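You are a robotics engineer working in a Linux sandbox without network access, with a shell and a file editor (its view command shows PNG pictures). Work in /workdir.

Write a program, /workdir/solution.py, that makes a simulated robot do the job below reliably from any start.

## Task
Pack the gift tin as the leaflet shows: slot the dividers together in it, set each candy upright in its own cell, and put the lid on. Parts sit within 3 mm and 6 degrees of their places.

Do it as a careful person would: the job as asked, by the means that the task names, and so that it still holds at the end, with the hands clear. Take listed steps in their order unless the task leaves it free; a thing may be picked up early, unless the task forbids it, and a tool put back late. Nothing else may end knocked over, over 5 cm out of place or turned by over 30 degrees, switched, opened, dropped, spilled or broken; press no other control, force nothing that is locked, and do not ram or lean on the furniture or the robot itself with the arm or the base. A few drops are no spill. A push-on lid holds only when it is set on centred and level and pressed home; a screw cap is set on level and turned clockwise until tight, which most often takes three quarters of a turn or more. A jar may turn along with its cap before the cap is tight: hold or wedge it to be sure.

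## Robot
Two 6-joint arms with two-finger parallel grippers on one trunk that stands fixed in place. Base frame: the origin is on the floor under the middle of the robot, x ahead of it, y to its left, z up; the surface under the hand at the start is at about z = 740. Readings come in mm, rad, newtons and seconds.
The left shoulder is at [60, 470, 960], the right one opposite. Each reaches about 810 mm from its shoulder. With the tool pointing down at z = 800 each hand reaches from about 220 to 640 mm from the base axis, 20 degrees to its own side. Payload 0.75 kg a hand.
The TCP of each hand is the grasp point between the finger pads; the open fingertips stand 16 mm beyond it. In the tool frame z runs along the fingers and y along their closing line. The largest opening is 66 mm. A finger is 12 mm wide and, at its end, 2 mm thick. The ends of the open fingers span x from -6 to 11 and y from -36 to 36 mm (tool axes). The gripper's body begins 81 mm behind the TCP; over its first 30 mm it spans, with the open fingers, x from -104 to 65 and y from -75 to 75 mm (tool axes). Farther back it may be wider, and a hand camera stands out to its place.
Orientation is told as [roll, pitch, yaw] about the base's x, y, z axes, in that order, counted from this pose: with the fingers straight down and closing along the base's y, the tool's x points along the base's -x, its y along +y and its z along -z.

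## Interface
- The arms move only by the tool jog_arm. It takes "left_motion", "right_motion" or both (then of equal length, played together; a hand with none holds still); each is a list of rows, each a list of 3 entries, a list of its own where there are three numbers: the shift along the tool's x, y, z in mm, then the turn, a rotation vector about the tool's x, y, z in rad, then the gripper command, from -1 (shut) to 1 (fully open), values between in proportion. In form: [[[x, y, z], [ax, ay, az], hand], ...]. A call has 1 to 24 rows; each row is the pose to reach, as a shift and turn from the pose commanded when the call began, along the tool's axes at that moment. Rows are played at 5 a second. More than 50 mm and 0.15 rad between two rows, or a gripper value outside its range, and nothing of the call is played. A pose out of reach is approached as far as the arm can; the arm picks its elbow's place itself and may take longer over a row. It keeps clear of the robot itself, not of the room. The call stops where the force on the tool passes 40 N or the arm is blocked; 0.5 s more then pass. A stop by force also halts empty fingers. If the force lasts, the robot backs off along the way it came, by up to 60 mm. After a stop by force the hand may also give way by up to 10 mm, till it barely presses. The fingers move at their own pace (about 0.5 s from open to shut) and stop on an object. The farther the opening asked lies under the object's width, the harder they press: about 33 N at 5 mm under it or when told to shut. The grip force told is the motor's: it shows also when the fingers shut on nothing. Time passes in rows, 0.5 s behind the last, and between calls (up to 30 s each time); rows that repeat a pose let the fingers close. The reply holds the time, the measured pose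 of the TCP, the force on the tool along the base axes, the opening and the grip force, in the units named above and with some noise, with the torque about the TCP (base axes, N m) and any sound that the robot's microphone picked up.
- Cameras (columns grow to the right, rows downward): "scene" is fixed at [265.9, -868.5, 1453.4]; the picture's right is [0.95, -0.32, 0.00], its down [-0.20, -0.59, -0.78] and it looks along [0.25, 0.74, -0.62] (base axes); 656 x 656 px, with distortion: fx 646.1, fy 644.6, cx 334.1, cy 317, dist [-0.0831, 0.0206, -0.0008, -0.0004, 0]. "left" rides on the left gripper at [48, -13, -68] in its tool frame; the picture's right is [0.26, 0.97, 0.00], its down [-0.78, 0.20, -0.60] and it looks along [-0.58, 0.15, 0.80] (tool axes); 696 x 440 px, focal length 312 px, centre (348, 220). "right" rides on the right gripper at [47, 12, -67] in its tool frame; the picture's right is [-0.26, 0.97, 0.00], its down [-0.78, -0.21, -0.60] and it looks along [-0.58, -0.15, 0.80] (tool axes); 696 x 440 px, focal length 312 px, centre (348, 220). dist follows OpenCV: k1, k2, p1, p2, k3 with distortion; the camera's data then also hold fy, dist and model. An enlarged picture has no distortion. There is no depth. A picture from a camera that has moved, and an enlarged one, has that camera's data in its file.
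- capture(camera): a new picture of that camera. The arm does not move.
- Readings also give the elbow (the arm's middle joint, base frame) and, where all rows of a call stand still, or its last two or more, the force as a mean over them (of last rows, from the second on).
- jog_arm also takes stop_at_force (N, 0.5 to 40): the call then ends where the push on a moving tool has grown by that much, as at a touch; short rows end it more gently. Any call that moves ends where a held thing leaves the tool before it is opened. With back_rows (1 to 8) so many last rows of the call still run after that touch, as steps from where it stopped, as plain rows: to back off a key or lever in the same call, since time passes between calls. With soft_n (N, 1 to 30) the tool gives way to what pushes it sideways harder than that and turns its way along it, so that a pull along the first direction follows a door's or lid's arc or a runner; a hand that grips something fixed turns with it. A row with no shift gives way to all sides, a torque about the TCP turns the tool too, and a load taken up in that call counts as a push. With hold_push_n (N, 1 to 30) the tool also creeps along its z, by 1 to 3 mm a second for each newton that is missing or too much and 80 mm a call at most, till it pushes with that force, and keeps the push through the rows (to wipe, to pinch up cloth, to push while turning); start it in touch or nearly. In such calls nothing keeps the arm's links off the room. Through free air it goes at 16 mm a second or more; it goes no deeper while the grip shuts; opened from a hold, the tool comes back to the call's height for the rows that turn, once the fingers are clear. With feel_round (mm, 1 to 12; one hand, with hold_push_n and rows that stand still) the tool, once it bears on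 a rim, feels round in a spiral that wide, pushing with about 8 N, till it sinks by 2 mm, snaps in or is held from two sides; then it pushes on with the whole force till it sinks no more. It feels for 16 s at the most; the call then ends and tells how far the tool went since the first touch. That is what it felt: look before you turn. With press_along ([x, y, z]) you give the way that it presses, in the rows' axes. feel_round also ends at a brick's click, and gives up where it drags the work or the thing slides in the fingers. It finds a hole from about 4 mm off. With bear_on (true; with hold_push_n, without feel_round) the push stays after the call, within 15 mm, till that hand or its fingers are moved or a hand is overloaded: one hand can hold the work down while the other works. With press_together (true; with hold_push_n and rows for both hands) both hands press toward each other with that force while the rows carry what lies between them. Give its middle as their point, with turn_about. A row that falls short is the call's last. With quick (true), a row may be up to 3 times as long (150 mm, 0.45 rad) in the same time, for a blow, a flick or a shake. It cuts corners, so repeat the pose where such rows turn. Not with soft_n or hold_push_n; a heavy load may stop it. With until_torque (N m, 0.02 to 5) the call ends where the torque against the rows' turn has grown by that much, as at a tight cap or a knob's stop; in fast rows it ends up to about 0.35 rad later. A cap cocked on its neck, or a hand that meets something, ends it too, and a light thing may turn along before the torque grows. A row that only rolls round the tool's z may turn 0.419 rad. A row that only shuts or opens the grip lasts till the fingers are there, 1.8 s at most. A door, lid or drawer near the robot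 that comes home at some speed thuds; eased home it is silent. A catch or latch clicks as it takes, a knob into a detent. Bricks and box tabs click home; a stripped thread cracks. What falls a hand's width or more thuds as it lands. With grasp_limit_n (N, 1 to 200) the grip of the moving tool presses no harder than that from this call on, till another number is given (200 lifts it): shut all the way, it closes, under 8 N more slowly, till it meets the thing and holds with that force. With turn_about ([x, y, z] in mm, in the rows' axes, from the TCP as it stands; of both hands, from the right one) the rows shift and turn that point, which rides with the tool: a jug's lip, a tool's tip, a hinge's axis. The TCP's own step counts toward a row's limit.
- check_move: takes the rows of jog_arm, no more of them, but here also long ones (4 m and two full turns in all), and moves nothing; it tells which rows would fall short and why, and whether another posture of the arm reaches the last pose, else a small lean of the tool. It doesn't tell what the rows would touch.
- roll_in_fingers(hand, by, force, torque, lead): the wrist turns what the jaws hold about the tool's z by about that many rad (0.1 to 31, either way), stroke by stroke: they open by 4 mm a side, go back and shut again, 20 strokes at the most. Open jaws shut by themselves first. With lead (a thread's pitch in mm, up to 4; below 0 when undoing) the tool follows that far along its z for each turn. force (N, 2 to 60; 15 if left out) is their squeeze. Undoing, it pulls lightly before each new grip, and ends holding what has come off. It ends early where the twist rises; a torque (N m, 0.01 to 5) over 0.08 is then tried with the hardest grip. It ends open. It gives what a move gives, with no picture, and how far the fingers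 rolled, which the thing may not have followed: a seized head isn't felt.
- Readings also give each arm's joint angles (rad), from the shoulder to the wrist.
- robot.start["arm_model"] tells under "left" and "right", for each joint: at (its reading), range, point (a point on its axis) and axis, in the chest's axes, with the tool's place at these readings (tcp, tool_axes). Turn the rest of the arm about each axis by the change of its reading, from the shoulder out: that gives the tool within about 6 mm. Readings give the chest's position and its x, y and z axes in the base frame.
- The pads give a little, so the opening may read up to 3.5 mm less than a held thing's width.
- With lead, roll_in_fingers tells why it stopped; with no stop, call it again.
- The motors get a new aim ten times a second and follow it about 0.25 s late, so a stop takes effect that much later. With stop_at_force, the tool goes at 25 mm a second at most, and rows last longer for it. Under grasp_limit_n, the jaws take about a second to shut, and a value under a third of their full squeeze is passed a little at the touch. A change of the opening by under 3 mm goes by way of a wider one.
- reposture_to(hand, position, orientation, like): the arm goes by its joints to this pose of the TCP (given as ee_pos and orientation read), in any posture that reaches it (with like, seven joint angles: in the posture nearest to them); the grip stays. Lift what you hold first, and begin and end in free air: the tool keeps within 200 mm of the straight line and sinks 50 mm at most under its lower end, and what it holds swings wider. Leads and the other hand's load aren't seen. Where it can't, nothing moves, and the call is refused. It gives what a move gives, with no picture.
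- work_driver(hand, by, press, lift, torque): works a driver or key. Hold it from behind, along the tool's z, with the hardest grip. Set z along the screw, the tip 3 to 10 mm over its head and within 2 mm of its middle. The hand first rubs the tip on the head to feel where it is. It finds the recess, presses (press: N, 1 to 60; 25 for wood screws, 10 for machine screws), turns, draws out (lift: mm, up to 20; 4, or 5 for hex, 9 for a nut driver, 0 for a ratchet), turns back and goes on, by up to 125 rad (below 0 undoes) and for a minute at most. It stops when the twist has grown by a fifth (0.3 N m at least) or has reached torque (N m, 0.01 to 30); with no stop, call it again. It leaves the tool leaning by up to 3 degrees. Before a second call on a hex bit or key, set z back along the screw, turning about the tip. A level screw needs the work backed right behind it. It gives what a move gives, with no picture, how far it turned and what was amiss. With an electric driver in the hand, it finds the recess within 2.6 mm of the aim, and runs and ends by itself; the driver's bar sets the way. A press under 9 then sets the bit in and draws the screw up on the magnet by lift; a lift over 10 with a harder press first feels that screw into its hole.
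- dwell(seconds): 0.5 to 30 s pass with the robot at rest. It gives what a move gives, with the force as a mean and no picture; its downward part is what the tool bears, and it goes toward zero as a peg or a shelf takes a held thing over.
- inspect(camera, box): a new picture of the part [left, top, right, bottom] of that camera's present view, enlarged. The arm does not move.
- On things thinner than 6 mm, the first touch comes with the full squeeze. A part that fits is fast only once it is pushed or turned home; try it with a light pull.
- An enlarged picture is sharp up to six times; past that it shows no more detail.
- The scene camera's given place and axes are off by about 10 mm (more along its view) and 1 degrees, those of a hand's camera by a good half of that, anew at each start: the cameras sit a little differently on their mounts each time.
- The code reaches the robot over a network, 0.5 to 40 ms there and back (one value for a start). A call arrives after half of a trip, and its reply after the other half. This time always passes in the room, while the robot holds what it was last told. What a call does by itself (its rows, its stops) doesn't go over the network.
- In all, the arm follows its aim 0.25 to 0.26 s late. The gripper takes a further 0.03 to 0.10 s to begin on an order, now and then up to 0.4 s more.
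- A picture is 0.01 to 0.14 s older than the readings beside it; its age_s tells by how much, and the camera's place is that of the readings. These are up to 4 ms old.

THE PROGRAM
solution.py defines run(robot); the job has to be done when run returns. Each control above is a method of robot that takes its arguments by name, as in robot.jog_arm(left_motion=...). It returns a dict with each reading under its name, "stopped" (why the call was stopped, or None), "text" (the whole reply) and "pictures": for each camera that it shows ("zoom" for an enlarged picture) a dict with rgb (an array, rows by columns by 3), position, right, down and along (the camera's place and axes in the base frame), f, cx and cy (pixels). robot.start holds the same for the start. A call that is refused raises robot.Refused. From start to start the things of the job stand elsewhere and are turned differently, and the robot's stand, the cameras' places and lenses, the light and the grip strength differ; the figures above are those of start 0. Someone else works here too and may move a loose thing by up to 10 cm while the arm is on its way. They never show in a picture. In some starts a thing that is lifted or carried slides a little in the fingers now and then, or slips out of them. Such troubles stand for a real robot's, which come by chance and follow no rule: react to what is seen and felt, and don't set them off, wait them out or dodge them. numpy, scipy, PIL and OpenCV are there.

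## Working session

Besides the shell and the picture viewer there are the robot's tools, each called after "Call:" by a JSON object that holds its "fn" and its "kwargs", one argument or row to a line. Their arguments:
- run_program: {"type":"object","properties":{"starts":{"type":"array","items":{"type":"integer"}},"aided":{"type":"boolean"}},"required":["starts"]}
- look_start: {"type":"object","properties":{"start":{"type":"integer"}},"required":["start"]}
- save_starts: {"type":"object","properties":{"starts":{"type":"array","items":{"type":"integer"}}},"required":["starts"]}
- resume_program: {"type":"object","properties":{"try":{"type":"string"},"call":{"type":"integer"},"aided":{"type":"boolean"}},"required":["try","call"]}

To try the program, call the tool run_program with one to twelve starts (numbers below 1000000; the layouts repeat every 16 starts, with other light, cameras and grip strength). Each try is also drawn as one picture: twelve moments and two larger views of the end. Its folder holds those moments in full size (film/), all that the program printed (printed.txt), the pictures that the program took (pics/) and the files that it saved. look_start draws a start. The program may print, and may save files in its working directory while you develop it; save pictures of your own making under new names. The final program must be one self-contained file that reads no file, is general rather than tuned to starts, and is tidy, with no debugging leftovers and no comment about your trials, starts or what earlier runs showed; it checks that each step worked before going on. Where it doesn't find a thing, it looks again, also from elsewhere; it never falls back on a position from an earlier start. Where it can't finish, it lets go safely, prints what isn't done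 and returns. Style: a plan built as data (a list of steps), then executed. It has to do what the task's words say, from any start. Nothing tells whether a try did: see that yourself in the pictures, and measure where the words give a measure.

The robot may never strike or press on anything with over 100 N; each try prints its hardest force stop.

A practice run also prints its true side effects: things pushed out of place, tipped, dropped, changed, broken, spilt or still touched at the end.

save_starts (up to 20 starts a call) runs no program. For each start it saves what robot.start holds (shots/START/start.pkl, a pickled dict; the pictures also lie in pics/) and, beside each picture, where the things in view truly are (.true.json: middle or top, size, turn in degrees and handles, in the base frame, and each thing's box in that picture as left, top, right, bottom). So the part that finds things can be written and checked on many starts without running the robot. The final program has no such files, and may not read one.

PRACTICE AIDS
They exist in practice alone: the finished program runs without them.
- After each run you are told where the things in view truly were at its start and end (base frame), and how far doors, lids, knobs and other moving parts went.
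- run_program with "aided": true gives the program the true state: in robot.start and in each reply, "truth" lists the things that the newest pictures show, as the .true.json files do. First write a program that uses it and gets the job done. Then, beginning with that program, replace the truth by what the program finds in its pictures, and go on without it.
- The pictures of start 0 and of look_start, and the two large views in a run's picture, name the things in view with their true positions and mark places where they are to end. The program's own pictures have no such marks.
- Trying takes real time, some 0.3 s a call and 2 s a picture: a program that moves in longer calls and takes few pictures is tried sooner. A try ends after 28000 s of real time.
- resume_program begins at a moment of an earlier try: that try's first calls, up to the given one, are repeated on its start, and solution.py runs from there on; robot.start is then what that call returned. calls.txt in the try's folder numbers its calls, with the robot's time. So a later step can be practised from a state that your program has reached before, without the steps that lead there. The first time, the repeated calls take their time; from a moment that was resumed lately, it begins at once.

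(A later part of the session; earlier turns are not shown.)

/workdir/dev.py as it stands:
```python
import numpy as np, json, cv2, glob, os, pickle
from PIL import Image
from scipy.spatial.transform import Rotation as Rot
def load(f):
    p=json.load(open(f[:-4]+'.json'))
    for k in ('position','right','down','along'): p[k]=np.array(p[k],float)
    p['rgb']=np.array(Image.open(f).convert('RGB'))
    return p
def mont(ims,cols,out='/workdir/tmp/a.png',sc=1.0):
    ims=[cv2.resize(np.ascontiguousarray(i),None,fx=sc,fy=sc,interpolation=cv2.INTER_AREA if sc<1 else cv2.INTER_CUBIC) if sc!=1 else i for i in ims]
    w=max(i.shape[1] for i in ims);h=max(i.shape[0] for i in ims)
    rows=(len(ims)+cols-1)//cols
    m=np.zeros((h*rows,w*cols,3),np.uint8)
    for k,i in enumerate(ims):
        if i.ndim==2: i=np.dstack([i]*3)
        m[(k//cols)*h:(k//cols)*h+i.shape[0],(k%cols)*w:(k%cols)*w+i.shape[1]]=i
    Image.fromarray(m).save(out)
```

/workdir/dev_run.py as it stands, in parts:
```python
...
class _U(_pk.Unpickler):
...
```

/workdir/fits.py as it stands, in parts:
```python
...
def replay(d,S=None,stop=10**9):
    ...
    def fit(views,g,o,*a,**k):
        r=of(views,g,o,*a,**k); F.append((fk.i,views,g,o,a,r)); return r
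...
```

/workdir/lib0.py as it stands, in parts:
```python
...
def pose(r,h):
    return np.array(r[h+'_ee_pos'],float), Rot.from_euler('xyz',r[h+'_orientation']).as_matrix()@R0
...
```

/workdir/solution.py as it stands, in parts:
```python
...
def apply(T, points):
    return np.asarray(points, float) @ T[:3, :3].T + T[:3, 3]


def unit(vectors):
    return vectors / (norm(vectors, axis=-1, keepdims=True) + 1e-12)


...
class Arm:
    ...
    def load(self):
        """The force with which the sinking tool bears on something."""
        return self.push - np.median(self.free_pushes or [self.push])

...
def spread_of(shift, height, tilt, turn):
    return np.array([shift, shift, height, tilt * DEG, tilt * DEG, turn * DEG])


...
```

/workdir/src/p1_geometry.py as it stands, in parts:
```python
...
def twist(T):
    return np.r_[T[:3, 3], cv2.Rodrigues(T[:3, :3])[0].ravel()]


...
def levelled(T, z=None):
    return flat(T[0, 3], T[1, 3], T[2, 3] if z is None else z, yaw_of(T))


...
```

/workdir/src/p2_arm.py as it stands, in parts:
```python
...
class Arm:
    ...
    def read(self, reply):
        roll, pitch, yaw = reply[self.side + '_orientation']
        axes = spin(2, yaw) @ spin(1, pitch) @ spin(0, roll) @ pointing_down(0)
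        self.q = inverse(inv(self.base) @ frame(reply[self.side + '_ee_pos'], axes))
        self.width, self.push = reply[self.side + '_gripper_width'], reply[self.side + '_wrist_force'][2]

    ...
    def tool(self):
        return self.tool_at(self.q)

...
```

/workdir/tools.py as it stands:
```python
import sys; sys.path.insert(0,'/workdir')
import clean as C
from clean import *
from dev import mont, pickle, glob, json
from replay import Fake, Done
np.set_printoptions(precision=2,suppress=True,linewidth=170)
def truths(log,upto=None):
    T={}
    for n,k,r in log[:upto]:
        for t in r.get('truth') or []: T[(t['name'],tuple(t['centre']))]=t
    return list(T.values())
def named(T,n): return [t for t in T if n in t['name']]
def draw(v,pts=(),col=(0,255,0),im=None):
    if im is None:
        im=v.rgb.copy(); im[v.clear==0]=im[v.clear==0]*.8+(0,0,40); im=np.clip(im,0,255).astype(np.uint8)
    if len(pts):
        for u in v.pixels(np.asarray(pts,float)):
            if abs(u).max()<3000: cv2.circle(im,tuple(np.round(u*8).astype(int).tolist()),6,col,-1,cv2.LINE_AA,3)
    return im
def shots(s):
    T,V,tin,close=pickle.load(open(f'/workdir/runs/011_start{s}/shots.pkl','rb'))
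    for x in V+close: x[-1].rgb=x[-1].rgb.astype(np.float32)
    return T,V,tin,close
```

```bash
cd /workdir; ls -la --time-style=full-iso runs/027_start5 | head -30; ls -la --time-style=full-iso solution.py; python fits.py 027_start5 620,636,493,456,529,652
```

```text
total 4888
drwxr-xr-x  4 agent agent    4096 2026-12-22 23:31:34.950608659 +0000 .
drwxr-xr-x 43 agent agent    4096 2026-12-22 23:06:12.310553008 +0000 ..
-rw-r--r--  1 agent agent   14324 1970-01-01 00:00:00.000000000 +0000 calls.txt
drwxr-xr-x  2 agent agent    4096 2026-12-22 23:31:34.898608657 +0000 film
-rw-r--r--  1 agent agent 1247468 1970-01-01 00:00:00.000000000 +0000 film.png
-rw-r--r--  1 agent agent 3185867 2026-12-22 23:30:02.582605283 +0000 log.pkl
-rw-r--r--  1 agent agent   36506 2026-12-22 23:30:02.559346838 +0000 notes.txt
drwxr-xr-x  2 agent agent   12288 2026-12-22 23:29:50.035563964 +0000 pics
-rw-r--r--  1 agent agent     447 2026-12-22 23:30:02.582605283 +0000 printed.txt
-rw-r--r--  1 agent agent   75689 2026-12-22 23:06:12.313754027 +0000 solution.py
-rw-r--r--  1 agent agent    9852 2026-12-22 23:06:13.166553039 +0000 state_00_0.txt
-rw-r--r--  1 agent agent   35608 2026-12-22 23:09:28.382560174 +0000 state_01_78.txt
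-rw-r--r--  1 agent agent   42832 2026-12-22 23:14:23.694570967 +0000 state_02_206.txt
-rw-r--r--  1 agent agent   43120 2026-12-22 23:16:31.142575626 +0000 state_03_285.txt
-rw-r--r--  1 agent agent   43316 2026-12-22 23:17:43.682578277 +0000 state_04_333.txt
-rw-r--r--  1 agent agent   43500 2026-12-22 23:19:00.774581094 +0000 state_05_384.txt
-rw-r--r--  1 agent agent   43680 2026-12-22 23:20:27.934584280 +0000 state_06_435.txt
-rw-r--r--  1 agent agent   43856 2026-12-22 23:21:37.830586835 +0000 state_07_473.txt
-rw-r--r--  1 agent agent   44004 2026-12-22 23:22:53.050589584 +0000 state_08_511.txt
-rw-r--r--  1 agent agent   44172 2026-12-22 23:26:21.414597200 +0000 state_09_615.txt
-rw-r--r-- 1 agent agent 75689 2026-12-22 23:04:42.222685817 +0000 solution.py
620 47 0.78
636 39 0.65
493 25 0.42
456 59 0.98
529 46 0.77
652 57 0.95
```

View /workdir/tmp/a.png

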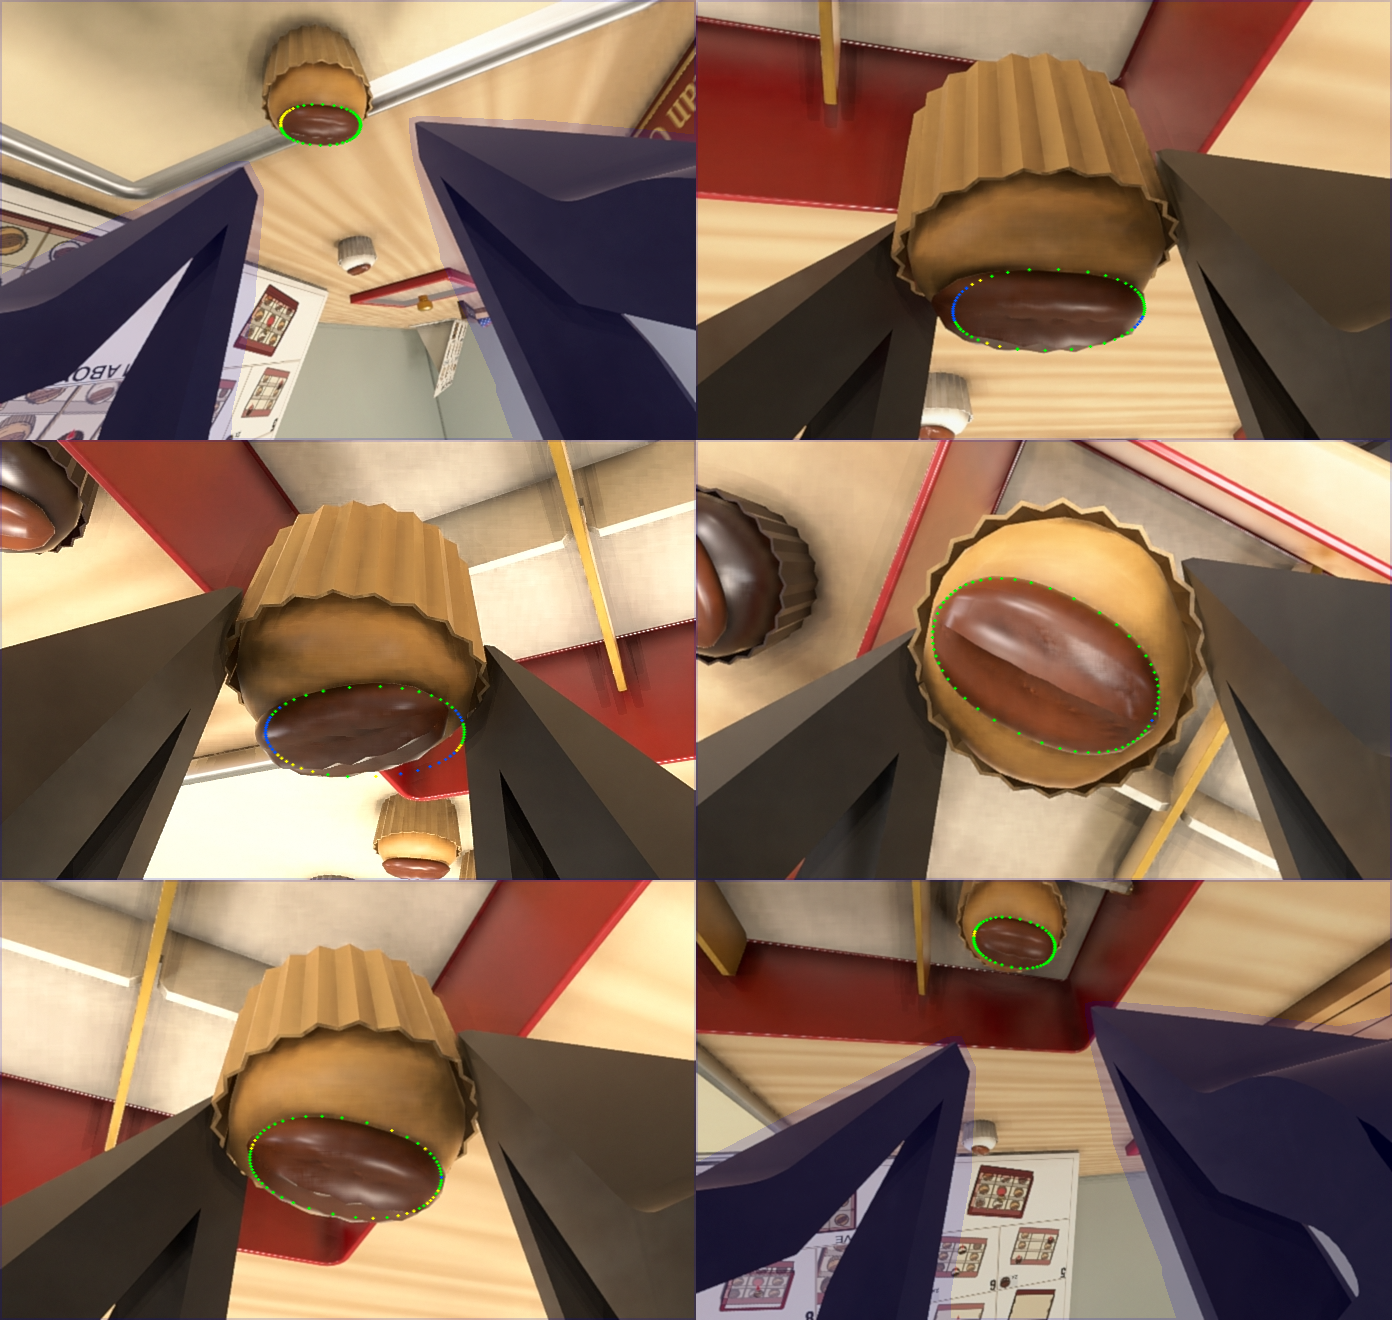

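```bash
cd /workdir; nproc; uptime; for d in runs/02[2-7]*; do a=$(stat -c %Y $d/solution.py); b=$(stat -c %Y $d/log.pkl); echo $d $(date -u -d @$a +%T) $(date -u -d @$b +%T) $((b-a))s $(tail -1 $d/printed.txt) simtime $(tail -1 $d/calls.txt | cut -c1-60); done; python - <<'EOF'
import pickle,numpy as np
L=pickle.load(open('/workdir/runs/027_start5/log.pkl','rb'))
last={}
for i,(n,k,r) in enumerate(L):
    if r.get('truth') and i>280:
        s=' '.join('%s(%d,%d y%d t%d)'%(t['name'][:5],t['centre'][0],t['centre'][1],t['yaw'],t.get('tilt',0)) for t in r['truth'] if ('divider' in t['name'] and 'block' not in t['name'] and t['centre'][1]<150) or t['name']=='gift tin')
        if s and s!=last.get('s'): print(i,s)
        last['s']=s
EOF
```

```text
2
 00:00:30 up  6:32,  0 users,  load average: 0.31, 0.09, 0.03
runs/022_start2 20:57:44 21:04:57 433s calls 300 pics 55 cpu 19 simtime 300 476.3 s capture
runs/022_start7 20:57:44 21:13:44 960s calls 692 pics 83 cpu 23 simtime 692 932.4 s capture
runs/023_start0 22:04:34 22:15:28 654s calls 280 pics 53 cpu 18 simtime 280 486.4 s capture
runs/023_start2 22:04:39 22:14:32 593s calls 245 pics 51 cpu 18 simtime 245 431.4 s capture
runs/023_start5 22:04:31 22:19:34 903s calls 385 pics 61 cpu 22 simtime 385 642.0 s capture
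runs/023_start7 22:04:37 22:17:33 776s calls 349 pics 59 cpu 19 simtime 349 551.0 s capture
runs/024_start2 22:22:27 22:23:26 59s calls 26 pics 0 cpu 0 simtime 26 49.5 s jog_arm
runs/025_start2 22:25:09 22:28:05 176s calls 104 pics 0 cpu 0 simtime 104 155.9 s reposture_to
runs/026_start2 22:31:36 22:48:02 986s calls 449 pics 97 cpu 26 simtime 449 764.6 s capture
runs/026_start7 22:31:33 22:50:58 1165s calls 597 pics 99 cpu 25 simtime 597 903.6 s capture
runs/027_start5 23:06:12 23:30:02 1430s calls 721 pics 113 cpu 35 simtime 721 1117.8 s jog_arm
281 gift (347,10 y-93 t0) long (321,10 y87 t0)
299 gift (347,10 y-93 t0) long (372,-49 y87 t0) long (321,10 y87 t0)
302 gift (347,10 y-93 t0) long (372,10 y87 t1) long (321,10 y87 t0)
303 gift (347,10 y-93 t0) long (374,8 y87 t1) long (321,10 y87 t0)
305 gift (347,10 y-93 t0) long (374,9 y87 t1) long (321,10 y87 t0)
306 gift (347,10 y-93 t0) long (373,10 y87 t1) long (321,10 y87 t0)
307 gift (347,10 y-93 t0) long (372,9 y87 t1) long (321,10 y87 t0)
308 gift (347,10 y-93 t0) long (373,9 y75 t1) long (321,10 y87 t0)
309 gift (347,10 y-93 t0) long (373,10 y75 t1) long (321,10 y87 t0)
310 gift (347,10 y-93 t0) long (374,9 y75 t1) long (321,10 y87 t0)
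311 gift (347,10 y-93 t0) long (375,10 y75 t1) long (321,10 y87 t0)
313 gift (347,10 y-93 t0) long (374,10 y87 t1) long (321,11 y87 t0)
315 gift (347,11 y-92 t0) long (374,10 y87 t1) long (321,11 y87 t0)
318 gift (347,11 y-92 t0) long (375,9 y87 t1) long (321,11 y87 t0)
319 gift (347,11 y-92 t0) long (374,10 y87 t1) long (321,11 y87 t0)
320 gift (348,11 y-92 t0) long (375,9 y88 t1) long (321,11 y87 t0)
321 gift (348,11 y-93 t0) long (375,9 y87 t1) long (321,11 y87 t0)
322 gift (348,11 y-93 t0) long (374,9 y87 t1) long (321,11 y87 t0)
327 gift (348,11 y-93 t0) long (374,9 y87 t0) long (321,11 y87 t0)
329 gift (348,10 y-93 t0) long (374,9 y87 t0) long (321,11 y87 t0)
347 gift (348,10 y-93 t0) long (374,9 y87 t0) short(409,40 y177 t0) long (321,11 y87 t0)
348 gift (348,10 y-93 t0) long (374,9 y87 t0) short(410,39 y177 t0) long (321,11 y87 t0)
350 gift (348,10 y-93 t0) long (374,9 y87 t0) short(348,41 y177 t0) long (321,11 y87 t0)
351 gift (348,10 y-93 t0) long (374,9 y87 t0) short(349,40 y177 t0) long (321,11 y87 t0)
352 gift (348,10 y-93 t0) long (374,9 y87 t0) short(348,39 y177 t0) long (321,11 y87 t0)
357 gift (348,10 y-93 t0) long (374,9 y87 t0) short(347,40 y166 t0) long (321,11 y87 t0)
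358 gift (348,10 y-93 t0) long (374,9 y87 t0) short(347,39 y165 t0) long (321,11 y87 t0)
359 gift (348,10 y-93 t0) long (374,9 y87 t0) short(348,40 y165 t0) long (321,11 y87 t0)
361 gift (348,10 y-93 t0) long (374,9 y87 t0) short(348,41 y165 t1) long (321,11 y87 t0)
362 gift (348,10 y-93 t0) long (374,9 y87 t0) short(349,40 y177 t0) long (321,11 y87 t0)
363 gift (348,10 y-93 t0) long (374,9 y87 t0) short(349,39 y177 t0) long (321,11 y87 t0)
368 gift (348,10 y-93 t0) long (374,9 y87 t0) short(349,40 y177 t0) long (321,11 y87 t0)
369 gift (348,10 y-93 t0) long (374,9 y87 t0) short(349,39 y177 t0) long (321,11 y87 t0)
371 gift (348,10 y-93 t0) long (374,9 y87 t0) short(348,40 y177 t0) long (321,11 y87 t0)
372 gift (348,10 y-93 t0) long (374,9 y87 t0) short(348,40 y177 t0) long (321,11 y87 t2)
373 gift (348,10 y-93 t0) long (374,9 y87 t0) short(348,39 y177 t0) long (321,11 y87 t0)
375 gift (348,10 y-93 t0) long (374,9 y87 t0) short(348,39 y177 t0) long (320,11 y87 t2)
376 gift (348,10 y-93 t0) long (374,9 y87 t0) short(348,39 y177 t0) long (320,11 y87 t0)
377 gift (347,10 y-93 t0) long (374,9 y87 t0) short(348,39 y177 t0) long (320,11 y87 t0)
380 gift (348,10 y-93 t0) long (374,8 y87 t0) short(348,39 y177 t1) long (320,11 y87 t0)
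382 gift (348,10 y-93 t0) long (374,8 y87 t0) short(348,39 y177 t0) long (320,11 y87 t0)
400 gift (348,10 y-93 t0) short(404,-21 y178 t0) long (374,8 y87 t0) short(348,39 y177 t0) long (320,11 y87 t0)
402 gift (348,10 y-93 t0) short(342,-18 y178 t0) long (374,8 y87 t0) short(348,39 y177 t0) long (320,11 y87 t0)
403 gift (348,10 y-93 t0) short(344,-18 y178 t0) long (374,8 y87 t0) short(348,39 y177 t0) long (320,11 y87 t0)
404 gift (348,10 y-93 t0) short(344,-19 y178 t0) long (374,8 y87 t0) short(348,39 y177 t0) long (320,11 y87 t0)
405 gift (348,10 y-93 t0) short(344,-18 y178 t0) long (374,8 y87 t0) short(348,39 y177 t0) long (320,11 y87 t0)
406 gift (348,10 y-93 t0) short(343,-18 y178 t0) long (374,8 y87 t0) short(348,39 y177 t0) long (320,11 y87 t0)
407 gift (348,10 y-93 t0) short(343,-17 y178 t0) long (374,8 y87 t0) short(348,39 y177 t0) long (320,11 y87 t0)
408 gift (348,10 y-93 t0) short(344,-18 y166 t2) long (374,8 y87 t0) short(348,39 y177 t0) long (320,11 y87 t0)
409 gift (348,10 y-93 t0) short(344,-17 y166 t3) long (374,8 y87 t0) short(348,39 y177 t0) long (320,11 y87 t0)
410 gift (348,10 y-93 t0) short(344,-18 y166 t2) long (374,8 y87 t0) short(348,39 y177 t0) long (320,11 y87 t0)
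414 gift (347,10 y-93 t0) short(345,-20 y177 t0) long (373,8 y87 t0) short(348,38 y177 t0) long (320,11 y87 t0)
419 gift (347,10 y-93 t0) short(345,-19 y177 t0) long (373,8 y87 t0) short(348,38 y177 t0) long (320,11 y87 t0)
420 gift (347,10 y-93 t0) short(344,-18 y177 t0) long (373,8 y87 t0) short(347,38 y177 t0) long (320,11 y87 t0)
421 gift (346,10 y-93 t0) short(344,-18 y177 t0) long (373,8 y87 t0) short(347,38 y177 t0) long (319,11 y87 t0)
425 gift (346,10 y-93 t0) short(344,-19 y177 t0) long (373,8 y87 t0) short(347,38 y177 t0) long (319,11 y87 t0)
427 gift (346,10 y-93 t0) short(344,-19 y177 t0) long (372,9 y87 t0) short(347,39 y177 t5) long (319,12 y87 t0)
428 gift (346,10 y-93 t0) short(344,-18 y177 t0) long (372,10 y87 t0) short(347,40 y177 t6) long (319,13 y87 t0)
430 gift (346,10 y-93 t0) short(344,-18 y177 t0) long (372,10 y87 t0) short(347,40 y177 t6) long (319,12 y87 t0)
431 gift (346,10 y-93 t0) short(344,-19 y177 t0) long (372,10 y87 t0) short(347,40 y177 t6) long (319,12 y87 t0)
471 gift (346,10 y-93 t0) short(344,-19 y176 t2) long (372,8 y87 t0) short(347,39 y176 t1) long (319,12 y87 t2)
472 gift (346,10 y-93 t0) short(344,-19 y176 t2) long (372,8 y87 t0) short(347,39 y176 t1) long (319,12 y87 t0)
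509 gift (346,9 y-93 t0) short(344,-20 y176 t0) long (372,7 y87 t0) short(347,38 y176 t1) long (319,11 y87 t0)
544 gift (345,10 y-93 t0) short(344,-20 y176 t0) long (372,8 y87 t0) short(347,39 y176 t5) long (318,11 y87 t1)
545 gift (345,10 y-93 t0) short(344,-20 y176 t0) long (372,8 y87 t0) short(346,39 y176 t6) long (319,11 y87 t1)
559 gift (345,10 y-93 t0) short(344,-20 y176 t0) long (372,8 y87 t0) short(346,39 y176 t6) long (318,11 y87 t3)
560 gift (345,10 y-93 t0) short(344,-20 y176 t0) long (372,8 y87 t0) short(346,39 y176 t6) long (318,11 y87 t2)
561 gift (345,10 y-93 t0) short(344,-20 y176 t0) long (372,8 y87 t0) short(346,39 y176 t6) long (319,11 y87 t0)
562 gift (345,10 y-93 t0) short(344,-20 y176 t0) long (372,8 y87 t0) short(346,39 y176 t5) long (319,11 y87 t0)
580 gift (345,9 y-93 t0) short(344,-21 y176 t0) long (372,7 y88 t0) short(347,39 y176 t5) long (319,11 y87 t0)
593 gift (345,9 y-93 t0) short(344,-21 y176 t0) long (372,7 y88 t0) short(347,39 y176 t4) long (318,11 y87 t3)
594 gift (345,9 y-93 t0) short(344,-21 y176 t0) long (372,7 y88 t0) short(347,39 y176 t5) long (319,11 y87 t0)
595 gift (345,9 y-93 t0) short(344,-21 y176 t0) long (372,7 y88 t0) short(347,39 y176 t4) long (319,11 y87 t0)
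613 gift (345,9 y-92 t0) short(344,-21 y178 t0) long (372,8 y88 t3) short(346,38 y178 t0) long (318,10 y88 t1)
614 gift (345,9 y-92 t0) short(344,-21 y178 t0) long (371,8 y88 t0) short(346,38 y178 t0) long (318,10 y88 t0)
649 gift (345,9 y-92 t0) short(344,-21 y178 t0) long (371,8 y88 t1) short(346,38 y178 t0) long (318,10 y88 t0)
650 gift (345,9 y-92 t0) short(344,-20 y177 t1) long (371,8 y88 t0) short(346,39 y176 t5) long (318,11 y88 t0)
651 gift (344,9 y-92 t0) short(343,-21 y177 t1) long (371,7 y88 t0) short(345,38 y176 t5) long (317,10 y88 t0)
662 gift (344,9 y-92 t0) short(343,-21 y177 t0) long (371,7 y88 t0) short(345,38 y176 t5) long (317,10 y88 t0)
717 gift (344,9 y-92 t0) short(343,-21 y177 t0) long (371,7 y88 t1) short(345,38 y176 t5) long (317,10 y88 t0)
718 gift (344,9 y-92 t0) short(343,-21 y177 t0) long (371,7 y88 t2) short(345,38 y176 t5) long (317,10 y88 t0)
```

```bash
cd /workdir; awk -F'[][]' '$2>=457 && $2<=473 || $2>=494 && $2<=511 || $2>=530 && $2<=546' runs/027_start5/notes.txt | grep '~' | sed 's/  */ /g'; python - <<'EOF'
import sys; sys.path.insert(0,'/workdir')
from fits import *
import pickle,zlib,base64,io
S=load(); 
class R: pass
S.REC=R()
P,*_=S._U(io.BytesIO(zlib.decompress(base64.b64decode(open('runs/027_start5/state_09_615.txt').read())))).load()
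L=pickle.load(open('runs/027_start5/log.pkl','rb'))
for c in (470,508,543,579,612,649,282,330,381,432):
    i=c
    while L[i][0]!='jog_arm': i-=1
    arm=P.left if 'left_motion' in L[i][1] else P.right
    arm.read(L[c][2]); T0=arm.tool; out=[]
    for j in (c+1,c+2):
        arm.read(L[j][2]); out.append(np.round(S.twist(S.inv(S.levelled(T0))@arm.tool@S.inv(S.inv(S.levelled(T0))@T0))*(1,1,1,57,57,57),1)); 
    print(c,arm.side,out[0],out[1],'w',L[c+1][2][arm.side+'_gripper_width'],len(L[c+2][1][arm.side+'_motion']))
print(L[471][2]['text'][:900])
EOF
```

```text
[458] ~aim [-0.68 -0.22 -1.26 -0.15 0.01 0.14] 
[458] ~glide [ -1.15 -1.11 -56.26 -0.15 0.01 0.14] 1.2
[459] ~glide [ -1.32 -1.1 -50.2 -0.24 0.16 0.22] 2.1
[460] ~glide [ -0.4 -0.02 -44.2 -0.17 0.07 0.25] 1.8
[461] ~glide [ -0.57 0.09 -38.47 -0.19 0.12 0.39] 1.9
[462] ~glide [ -0.24 0.99 -31.93 -0.22 0.17 0.31] 1.6
[463] ~glide [ -0.22 0.91 -25.43 -0.08 0.19 0.41] 1.9
[464] ~glide [ 0.61 2.4 -16.93 0.38 -0.19 0.49] 1.9
[465] ~glide [ 1.6 1.54 -12.19 0.32 -0.09 0.39] 0.8
[466] ~glide [ 1.11 0.77 -8.53 0.08 0.09 0.45] 0.9
[467] ~glide [ 1.33 1.4 -3.85 0.31 0.04 0.29] 1.2
[468] ~glide [ 0.93 0.61 -3.49 0.06 0.22 0.39] 1.2
[469] ~glide [ 1.04 1.09 -2.14 0.14 -0.01 0.35] 4.3
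[470] ~touch [ 0.94 1. -2.04 0.14 -0.01 0.35] 6.1
[495] ~aim [ 0.48 -1.97 1.93 -0.23 -0.19 -0.25] 
[495] ~glide [ 0.01 -1.08 -53.07 -0.23 -0.19 -0.25] 0.8
[496] ~glide [ 0.83 -1.92 -46.48 -0.61 -0.46 -0.29] 1.4
[497] ~glide [ 0.61 -0.61 -41.45 -0.38 -0.46 -0.21] 1.2
[498] ~glide [ 1.15 -0.92 -34.46 -0.61 -0.56 -0.23] 2.1
[499] ~glide [ 1.11 -0.62 -28.85 -0.57 -0.52 -0.15] 0.3
[500] ~glide [ 1.25 -0.94 -20.54 -0.88 -0.71 -0.06] 0.6
[501] ~glide [ 1.13 0.08 -16.93 -0.57 -0.54 -0. ] 0.8
[502] ~glide [ 0.64 0.09 -15.83 -0.57 -0.55 -0. ] 1.2
[503] ~glide [ 1.04 -0.22 -13.63 -0.68 -0.59 -0.02] 1.8
[504] ~glide [ 0.92 0.59 -8.01 -0.53 -0.52 0.14] 1.6
[505] ~glide [ 0.46 1. -5.7 -0.41 -0.48 0.17] 0.7
[506] ~glide [-1.19 1.23 -5.19 -0.14 -0.34 0.1 ] 1.7
[507] ~glide [-1.18 1.03 -3.09 -0.18 -0.39 0.11] 2.7
[508] ~touch [-1.56 1.35 -2.79 -0.06 -0.26 0. ] 4.6
[531] ~aim [ 0.35 0.84 0.94 0.16 -0.13 -0.05] 
[531] ~glide [ -0.11 -0.05 -54.06 0.16 -0.13 -0.05] 1.6
[532] ~glide [ -0.6 -0.27 -48.64 0.11 -0.02 -0.02] 1.4
[533] ~glide [ -0.97 -0.49 -42.94 0.12 0. 0.06] 1.3
[534] ~glide [ -0.98 -0.2 -37. -0.02 0.07 0.17] 1.6
[535] ~glide [ -0.8 1.37 -30.84 0.25 -0.01 0.26] 1.4
[536] ~glide [ -0.87 1.26 -25.04 0.26 0.01 0.28] 1.2
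[537] ~glide [ 0.11 0.96 -17.94 0.28 0.04 0.31] 1.3
[538] ~glide [ 0.06 0.82 -13.34 0.29 0.05 0.33] 1.8
[539] ~glide [ 0.61 1.73 -6.68 0.58 0.06 0.44] 1.4
[540] ~glide [ 0.77 1.06 -4.37 0.46 0.05 0.41] 0.9
[541] ~glide [ 1.03 1. -1.67 0.47 0.06 0.42] 1.7
[542] ~glide [ 1.02 0.9 -1.17 0.47 0.06 0.42] 3.3
[543] ~touch [ 1.08 0.41 -1.45 0.41 0.16 0.42] 4.2
470 right [ 0.4 -0.2 -1.1  0.  -0.  -0. ] [ 0.1 -1.  46.9  0.1 -0.2 -0. ] w 37.7 8
508 left [ 0.1  0.4  0.1  0.1 -0.  -0. ] [ 1.1 -0.5 47.1 -0.2 -0.5  0.2] w 38.3 8
543 right [-0.8  0.5 -2.2 -0.   0.2 -0.1] [ 1.9  0.9 43.9 -0.1 -0.4  0.2] w 38.0 8
579 left [-0.9  0.5  0.3  0.1  0.1  0. ] [ 0.   0.4 48.  -0.2 -0.1  0.4] w 38.3 8
612 left [-0.1 -0.5 -2.9  0.2 -0.1  0.2] [ 0.6 -0.2 45.4  0.2 -0.3  0.1] w 38.6 8
649 right [-1.1 -0.3  0.3 -0.3  0.4 -0.2] [ 1.1  0.5 45.2  0.1 -0.3 -0.3] w 37.9 8Traceback (most recent call last):
  File "<stdin>", line 13, in <module>
  File "/workdir/solution.py", line 210, in read
    roll, pitch, yaw = reply[self.side + '_orientation']
                       ~~~~~^^^^^^^^^^^^^^^^^^^^^^^^^^^^
KeyError: 'left_orientation'
```

```bash
cd /workdir; cat > tmp/f2.py <<'EOF'
import sys; sys.path.insert(0,'/workdir')
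from fits import *
S,F=replay(glob.glob('/workdir/runs/027_start5')[0],load('/workdir/runs/027_start5/solution.py'),stop=660)
import pickle
keep=[]
for c in (440,456,477,493,516,529,551,566,584,599,620,636,657,473,511,546,582,615,652):
    i,views,g,o,a,r=[f for f in F if f[0]==c][-1]
    v=views[0]
    r2=S.fit(views,r.pose,o,S.spread_of(5,5,0.1,15),(2.5,2.5,1.5,1,0.7))
    eye=S.unit(v.pose[:3,3]-S.apply(r.pose,(0,0,25)))
    print(c,'ang %.0f dist %.0f'%(np.degrees(np.arccos(eye[2])),np.linalg.norm(v.pose[:3,3]-S.apply(r.pose,(0,0,25)))),r.matched,r2.matched,S.twist(S.inv(r.pose)@r2.pose)*(1,1,1,57,57,57), np.sqrt(np.diag(np.linalg.inv(r2.information+np.diag([1e-4]*3+[1e6,1e6,1e-4]))))[[0,1,2,5]]*(1,1,1,57))
EOF
python tmp/f2.py
```

```text
440 ang 9 dist 108 60 55 [ 0.02  0.11 -0.8  -0.   -0.    0.02] [0.17 0.22 1.11 1.59]
456 ang 13 dist 75 59 59 [-0.01 -0.1   0.45  0.   -0.    0.03] [0.17 0.22 0.77 1.75]
477 ang 42 dist 104 60 57 [ 0.15  0.23 -0.3  -0.    0.   -0.13] [0.47 0.75 0.99 2.25]
493 ang 57 dist 82 25 20 [-0.01 -0.58  0.38  0.   -0.    0.28] [0.57 2.73 2.   7.04]
516 ang 39 dist 104 56 56 [ 0.31 -0.68  0.98  0.    0.   -1.21] [0.36 0.67 0.93 2.09]
529 ang 51 dist 82 46 53 [ 0.29 -1.08  1.16 -0.    0.   -2.24] [0.42 0.82 0.71 2.83]
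551 ang 43 dist 103 47 44 [-0.19  0.18 -0.3  -0.    0.    0.15] [0.75 0.83 1.32 2.24]
566 ang 59 dist 81 54 48 [-0.13  0.06  0.01 -0.    0.    0.03] [1.1  1.11 0.94 3.44]
584 ang 19 dist 109 60 55 [ 0.15  0.22 -1.04 -0.    0.   -0.4 ] [0.29 0.32 1.18 1.73]
599 ang 28 dist 76 56 56 [ 0.31  0.37 -0.94 -0.    0.   -0.32] [0.31 0.38 0.8  2.01]
620 ang 48 dist 104 47 52 [ 0.52 -1.65  1.28  0.    0.   -1.62] [0.36 1.1  0.94 2.71]
636 ang 63 dist 83 39 32 [ 0.03 -0.16  0.11  0.    0.    0.19] [0.92 2.48 1.14 6.73]
657 ang 43 dist 101 47 44 [ 0.27 -0.31  0.56 -0.    0.   -0.57] [0.74 0.78 1.24 2.26]
473 ang 8 dist 120 60 58 [ 0.06  0.13 -1.12 -0.    0.    0.02] [0.19 0.22 1.27 1.69]
511 ang 37 dist 114 60 54 [ 0.18  0.25 -0.4  -0.   -0.   -0.18] [0.48 0.7  1.12 2.1 ]
546 ang 34 dist 113 59 57 [-0.06  0.1  -0.18 -0.    0.   -0.11] [0.38 0.62 1.03 1.93]
582 ang 37 dist 112 60 59 [-0.19  0.16 -0.35 -0.   -0.    0.23] [0.59 0.56 1.12 2.03]
615 ang 17 dist 119 60 57 [ 0.06  0.05 -0.23 -0.   -0.   -0.02] [0.31 0.34 1.34 1.86]
652 ang 39 dist 108 57 56 [ 0.18 -0.47  0.62 -0.    0.   -0.46] [0.32 0.72 0.93 1.99]
```

```bash
cd /workdir; ls shots; python - <<'EOF'
import json,glob,pickle,numpy as np
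for s in range(16):
    T={}
    for f in glob.glob(f'shots/{s}/pics/*.true.json'):
        d=json.load(open(f)); d=d if isinstance(d,list) else d.get('things',d)
        for t in d: T[t['name']]=t
    st=pickle.load(open(f'shots/{s}/start.pkl','rb'))
    g=lambda n:(np.round(T[n]['centre'][:2]).astype(int).tolist(),T[n]['yaw']) if n in T else None
    print(s,g('gift tin'),g('window lid'),g('divider block'),g('candy tray'),st['right_ee_pos'][:2])
print(T['window lid'])
EOF
cat tmp/w2.py
```

```text
0
1
10
11
12
13
14
15
2
3
4
5
6
7
8
9
0 ([433, -62], -175.0) ([630, 202], -90.0) None ([475, -370], -90.0) [434.3, -345.5]
1 ([548, -97], 2.0) ([664, 194], 143.0) ([390, 130], -89.0) None [412.5, -284.6]
2 ([392, -86], 18.0) ([610, 182], -89.0) None ([385, -367], -85.0) [435.0, -307.2]
3 ([532, 3], 137.0) ([675, 286], 121.0) None ([469, -304], -91.0) [388.5, -245.6]
4 ([554, 30], -177.0) ([640, 314], 172.0) None ([425, -220], -90.0) [354.3, -222.2]
5 ([494, 69], -93.0) ([633, 359], -79.0) ([389, 321], -96.0) None [274.7, -93.0]
6 ([568, -16], 3.0) ([657, 317], 35.0) ([364, 202], -85.0) None [417.4, -374.0]
7 ([561, 142], -180.0) ([734, 407], -4.0) None ([473, -169], -90.0) [343.8, -83.1]
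8 ([512, 25], 178.0) ([631, 304], -102.0) ([397, 286], -73.0) None [322.1, -267.0]
9 ([478, -34], -15.0) ([627, 243], 170.0) None ([414, -305], -106.0) [377.4, -273.2]
10 ([594, 73], -168.0) ([734, 319], -114.0) ([415, 339], -95.0) None [272.5, -99.1]
11 ([511, 110], -169.0) ([643, 397], -78.0) None ([475, -170], -90.0) [324.0, -142.7]
12 ([547, 132], -86.0) ([689, 352], 91.0) None ([475, -170], -90.0) [362.9, -207.7]
13 ([415, 40], -136.0) ([655, 314], 60.0) None ([477, -260], -91.0) [350.1, -229.7]
14 ([615, 142], -89.0) ([601, 393], 88.0) ([375, 247], -72.0) None [344.5, -80.7]
15 ([487, 121], 0.0) ([647, 397], -9.0) None ([475, -170], -90.0) [336.5, -109.4]
{'name': 'window lid', 'centre': [647.0, 397.0, 759.0], 'size': [188.0, 172.0, 38.0], 'yaw': -9.0, 'tilt': 0, 'foot_top_z': [740.0, 778.0], 'box': [346, 198, 465, 304]}
import sys,time; sys.path.insert(0,'/workdir')
from tools import *
from tmp.lay import layout
KIND={'pecan praline':'praline','pecan chocolate':'chocolate','divinity candy':'divinity','foil truffle':'truffle','gift tin':'tin','window lid':'lid','candy tray':'tray','long divider':'long divider','short divider':'short divider'}
class R: start=pickle.load(open('/workdir/shots/0/start.pkl','rb'))
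arms=[Arm(R,s) for s in('left','right')]
def world(s):
    T=layout(s); parts=[]
    for t in T:
        if t['name'] in KIND:
            k=KIND[t['name']]; parts.append(Part(k,flat(*t['centre'][:2],TABLE+(6 if 'divider' in k else 4 if k in CANDIES and t['centre'][2]>757 else 0),np.radians(t['yaw']))))
        if t['name']=='leaflet': parts.append(Part('leaflet',flat(t['centre'][0]-92,t['centre'][1],TABLE)@frame((0,0,0),spin(1,27*DEG))@frame((50,0,0))))
    D=[p for p in parts if 'divider' in p.kind]; c=np.mean([p.pose[:2,3] for p in D],0); parts.append(Part('rack',flat(*c,TABLE,yaw_of(D[0].pose))))
    return parts
JOB=[('long divider',0,.5),('long divider',0,-.5),('short divider',.5,0),('short divider',-.5,0),('praline',-1,1),('praline',-1,0),('praline',1,0),('praline',1,-1),('chocolate',1,1),('chocolate',-1,-1),('divinity',0,1),('divinity',0,-1),('truffle',0,0),('lid',0,0)]
def d(t): return t.arm.side[0]+'%d'%round(np.degrees(math.asin(t.grip[0,2]*0+(t.grip[2,0]))))+'(%.0f)'%t.score
def sim(parts):
    t0=time.time(); tin=[p for p in parts if p.kind=='tin'][0]; st=stations(tin,arms,parts)[0]; out=[]
    if st is not tin.pose:
        ghost=Part('tin',st)
        for c in in_the_way(st,parts):
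            t=plan_restaging(arms,c,[],parts+[ghost]); out.append('clear:'+(d(t) if t else 'FAIL'))
            if t: c.pose=t.goal
        t=plan_transfer(arms,tin,[st],parts); out.append('tin:'+(d(t) if t else 'FAIL')); tin.pose=st
    for k,i,j in JOB:
        goal=tin.pose@flat(i*CELL[0],j*CELL[1],30 if k=='lid' else 4,90*DEG*(k=='short divider')); G=turned(k,goal)
        cs=[p for p in parts if p.kind==k and not p.packed]
        ts=[t for t in (plan_transfer(arms,p,G,parts) for p in cs) if t]; pre=''
        if not ts and k in CANDIES:
            for p in cs:
                t=plan_restaging(arms,p,G,parts)
                if t: p.pose=t.goal; pre='*'+d(t); ts=[plan_transfer(arms,p,G,parts)]; break
        if not ts: out.append(k[0]+':FAIL'); p=cs[0]; p.pose=goal; p.packed=True; continue
        t=max(ts,key=lambda t:t.score); t.part.pose=t.goal; t.part.packed=True; out.append(k[0]+':'+pre+d(t))
    return st[:2,3].round(),round(np.degrees(yaw_of(st))%180),' '.join(out),round(time.time()-t0)
if __name__=='__main__':
  for s in range(int(sys.argv[1]),16,2): print(s,*sim(world(s)),flush=True)
```

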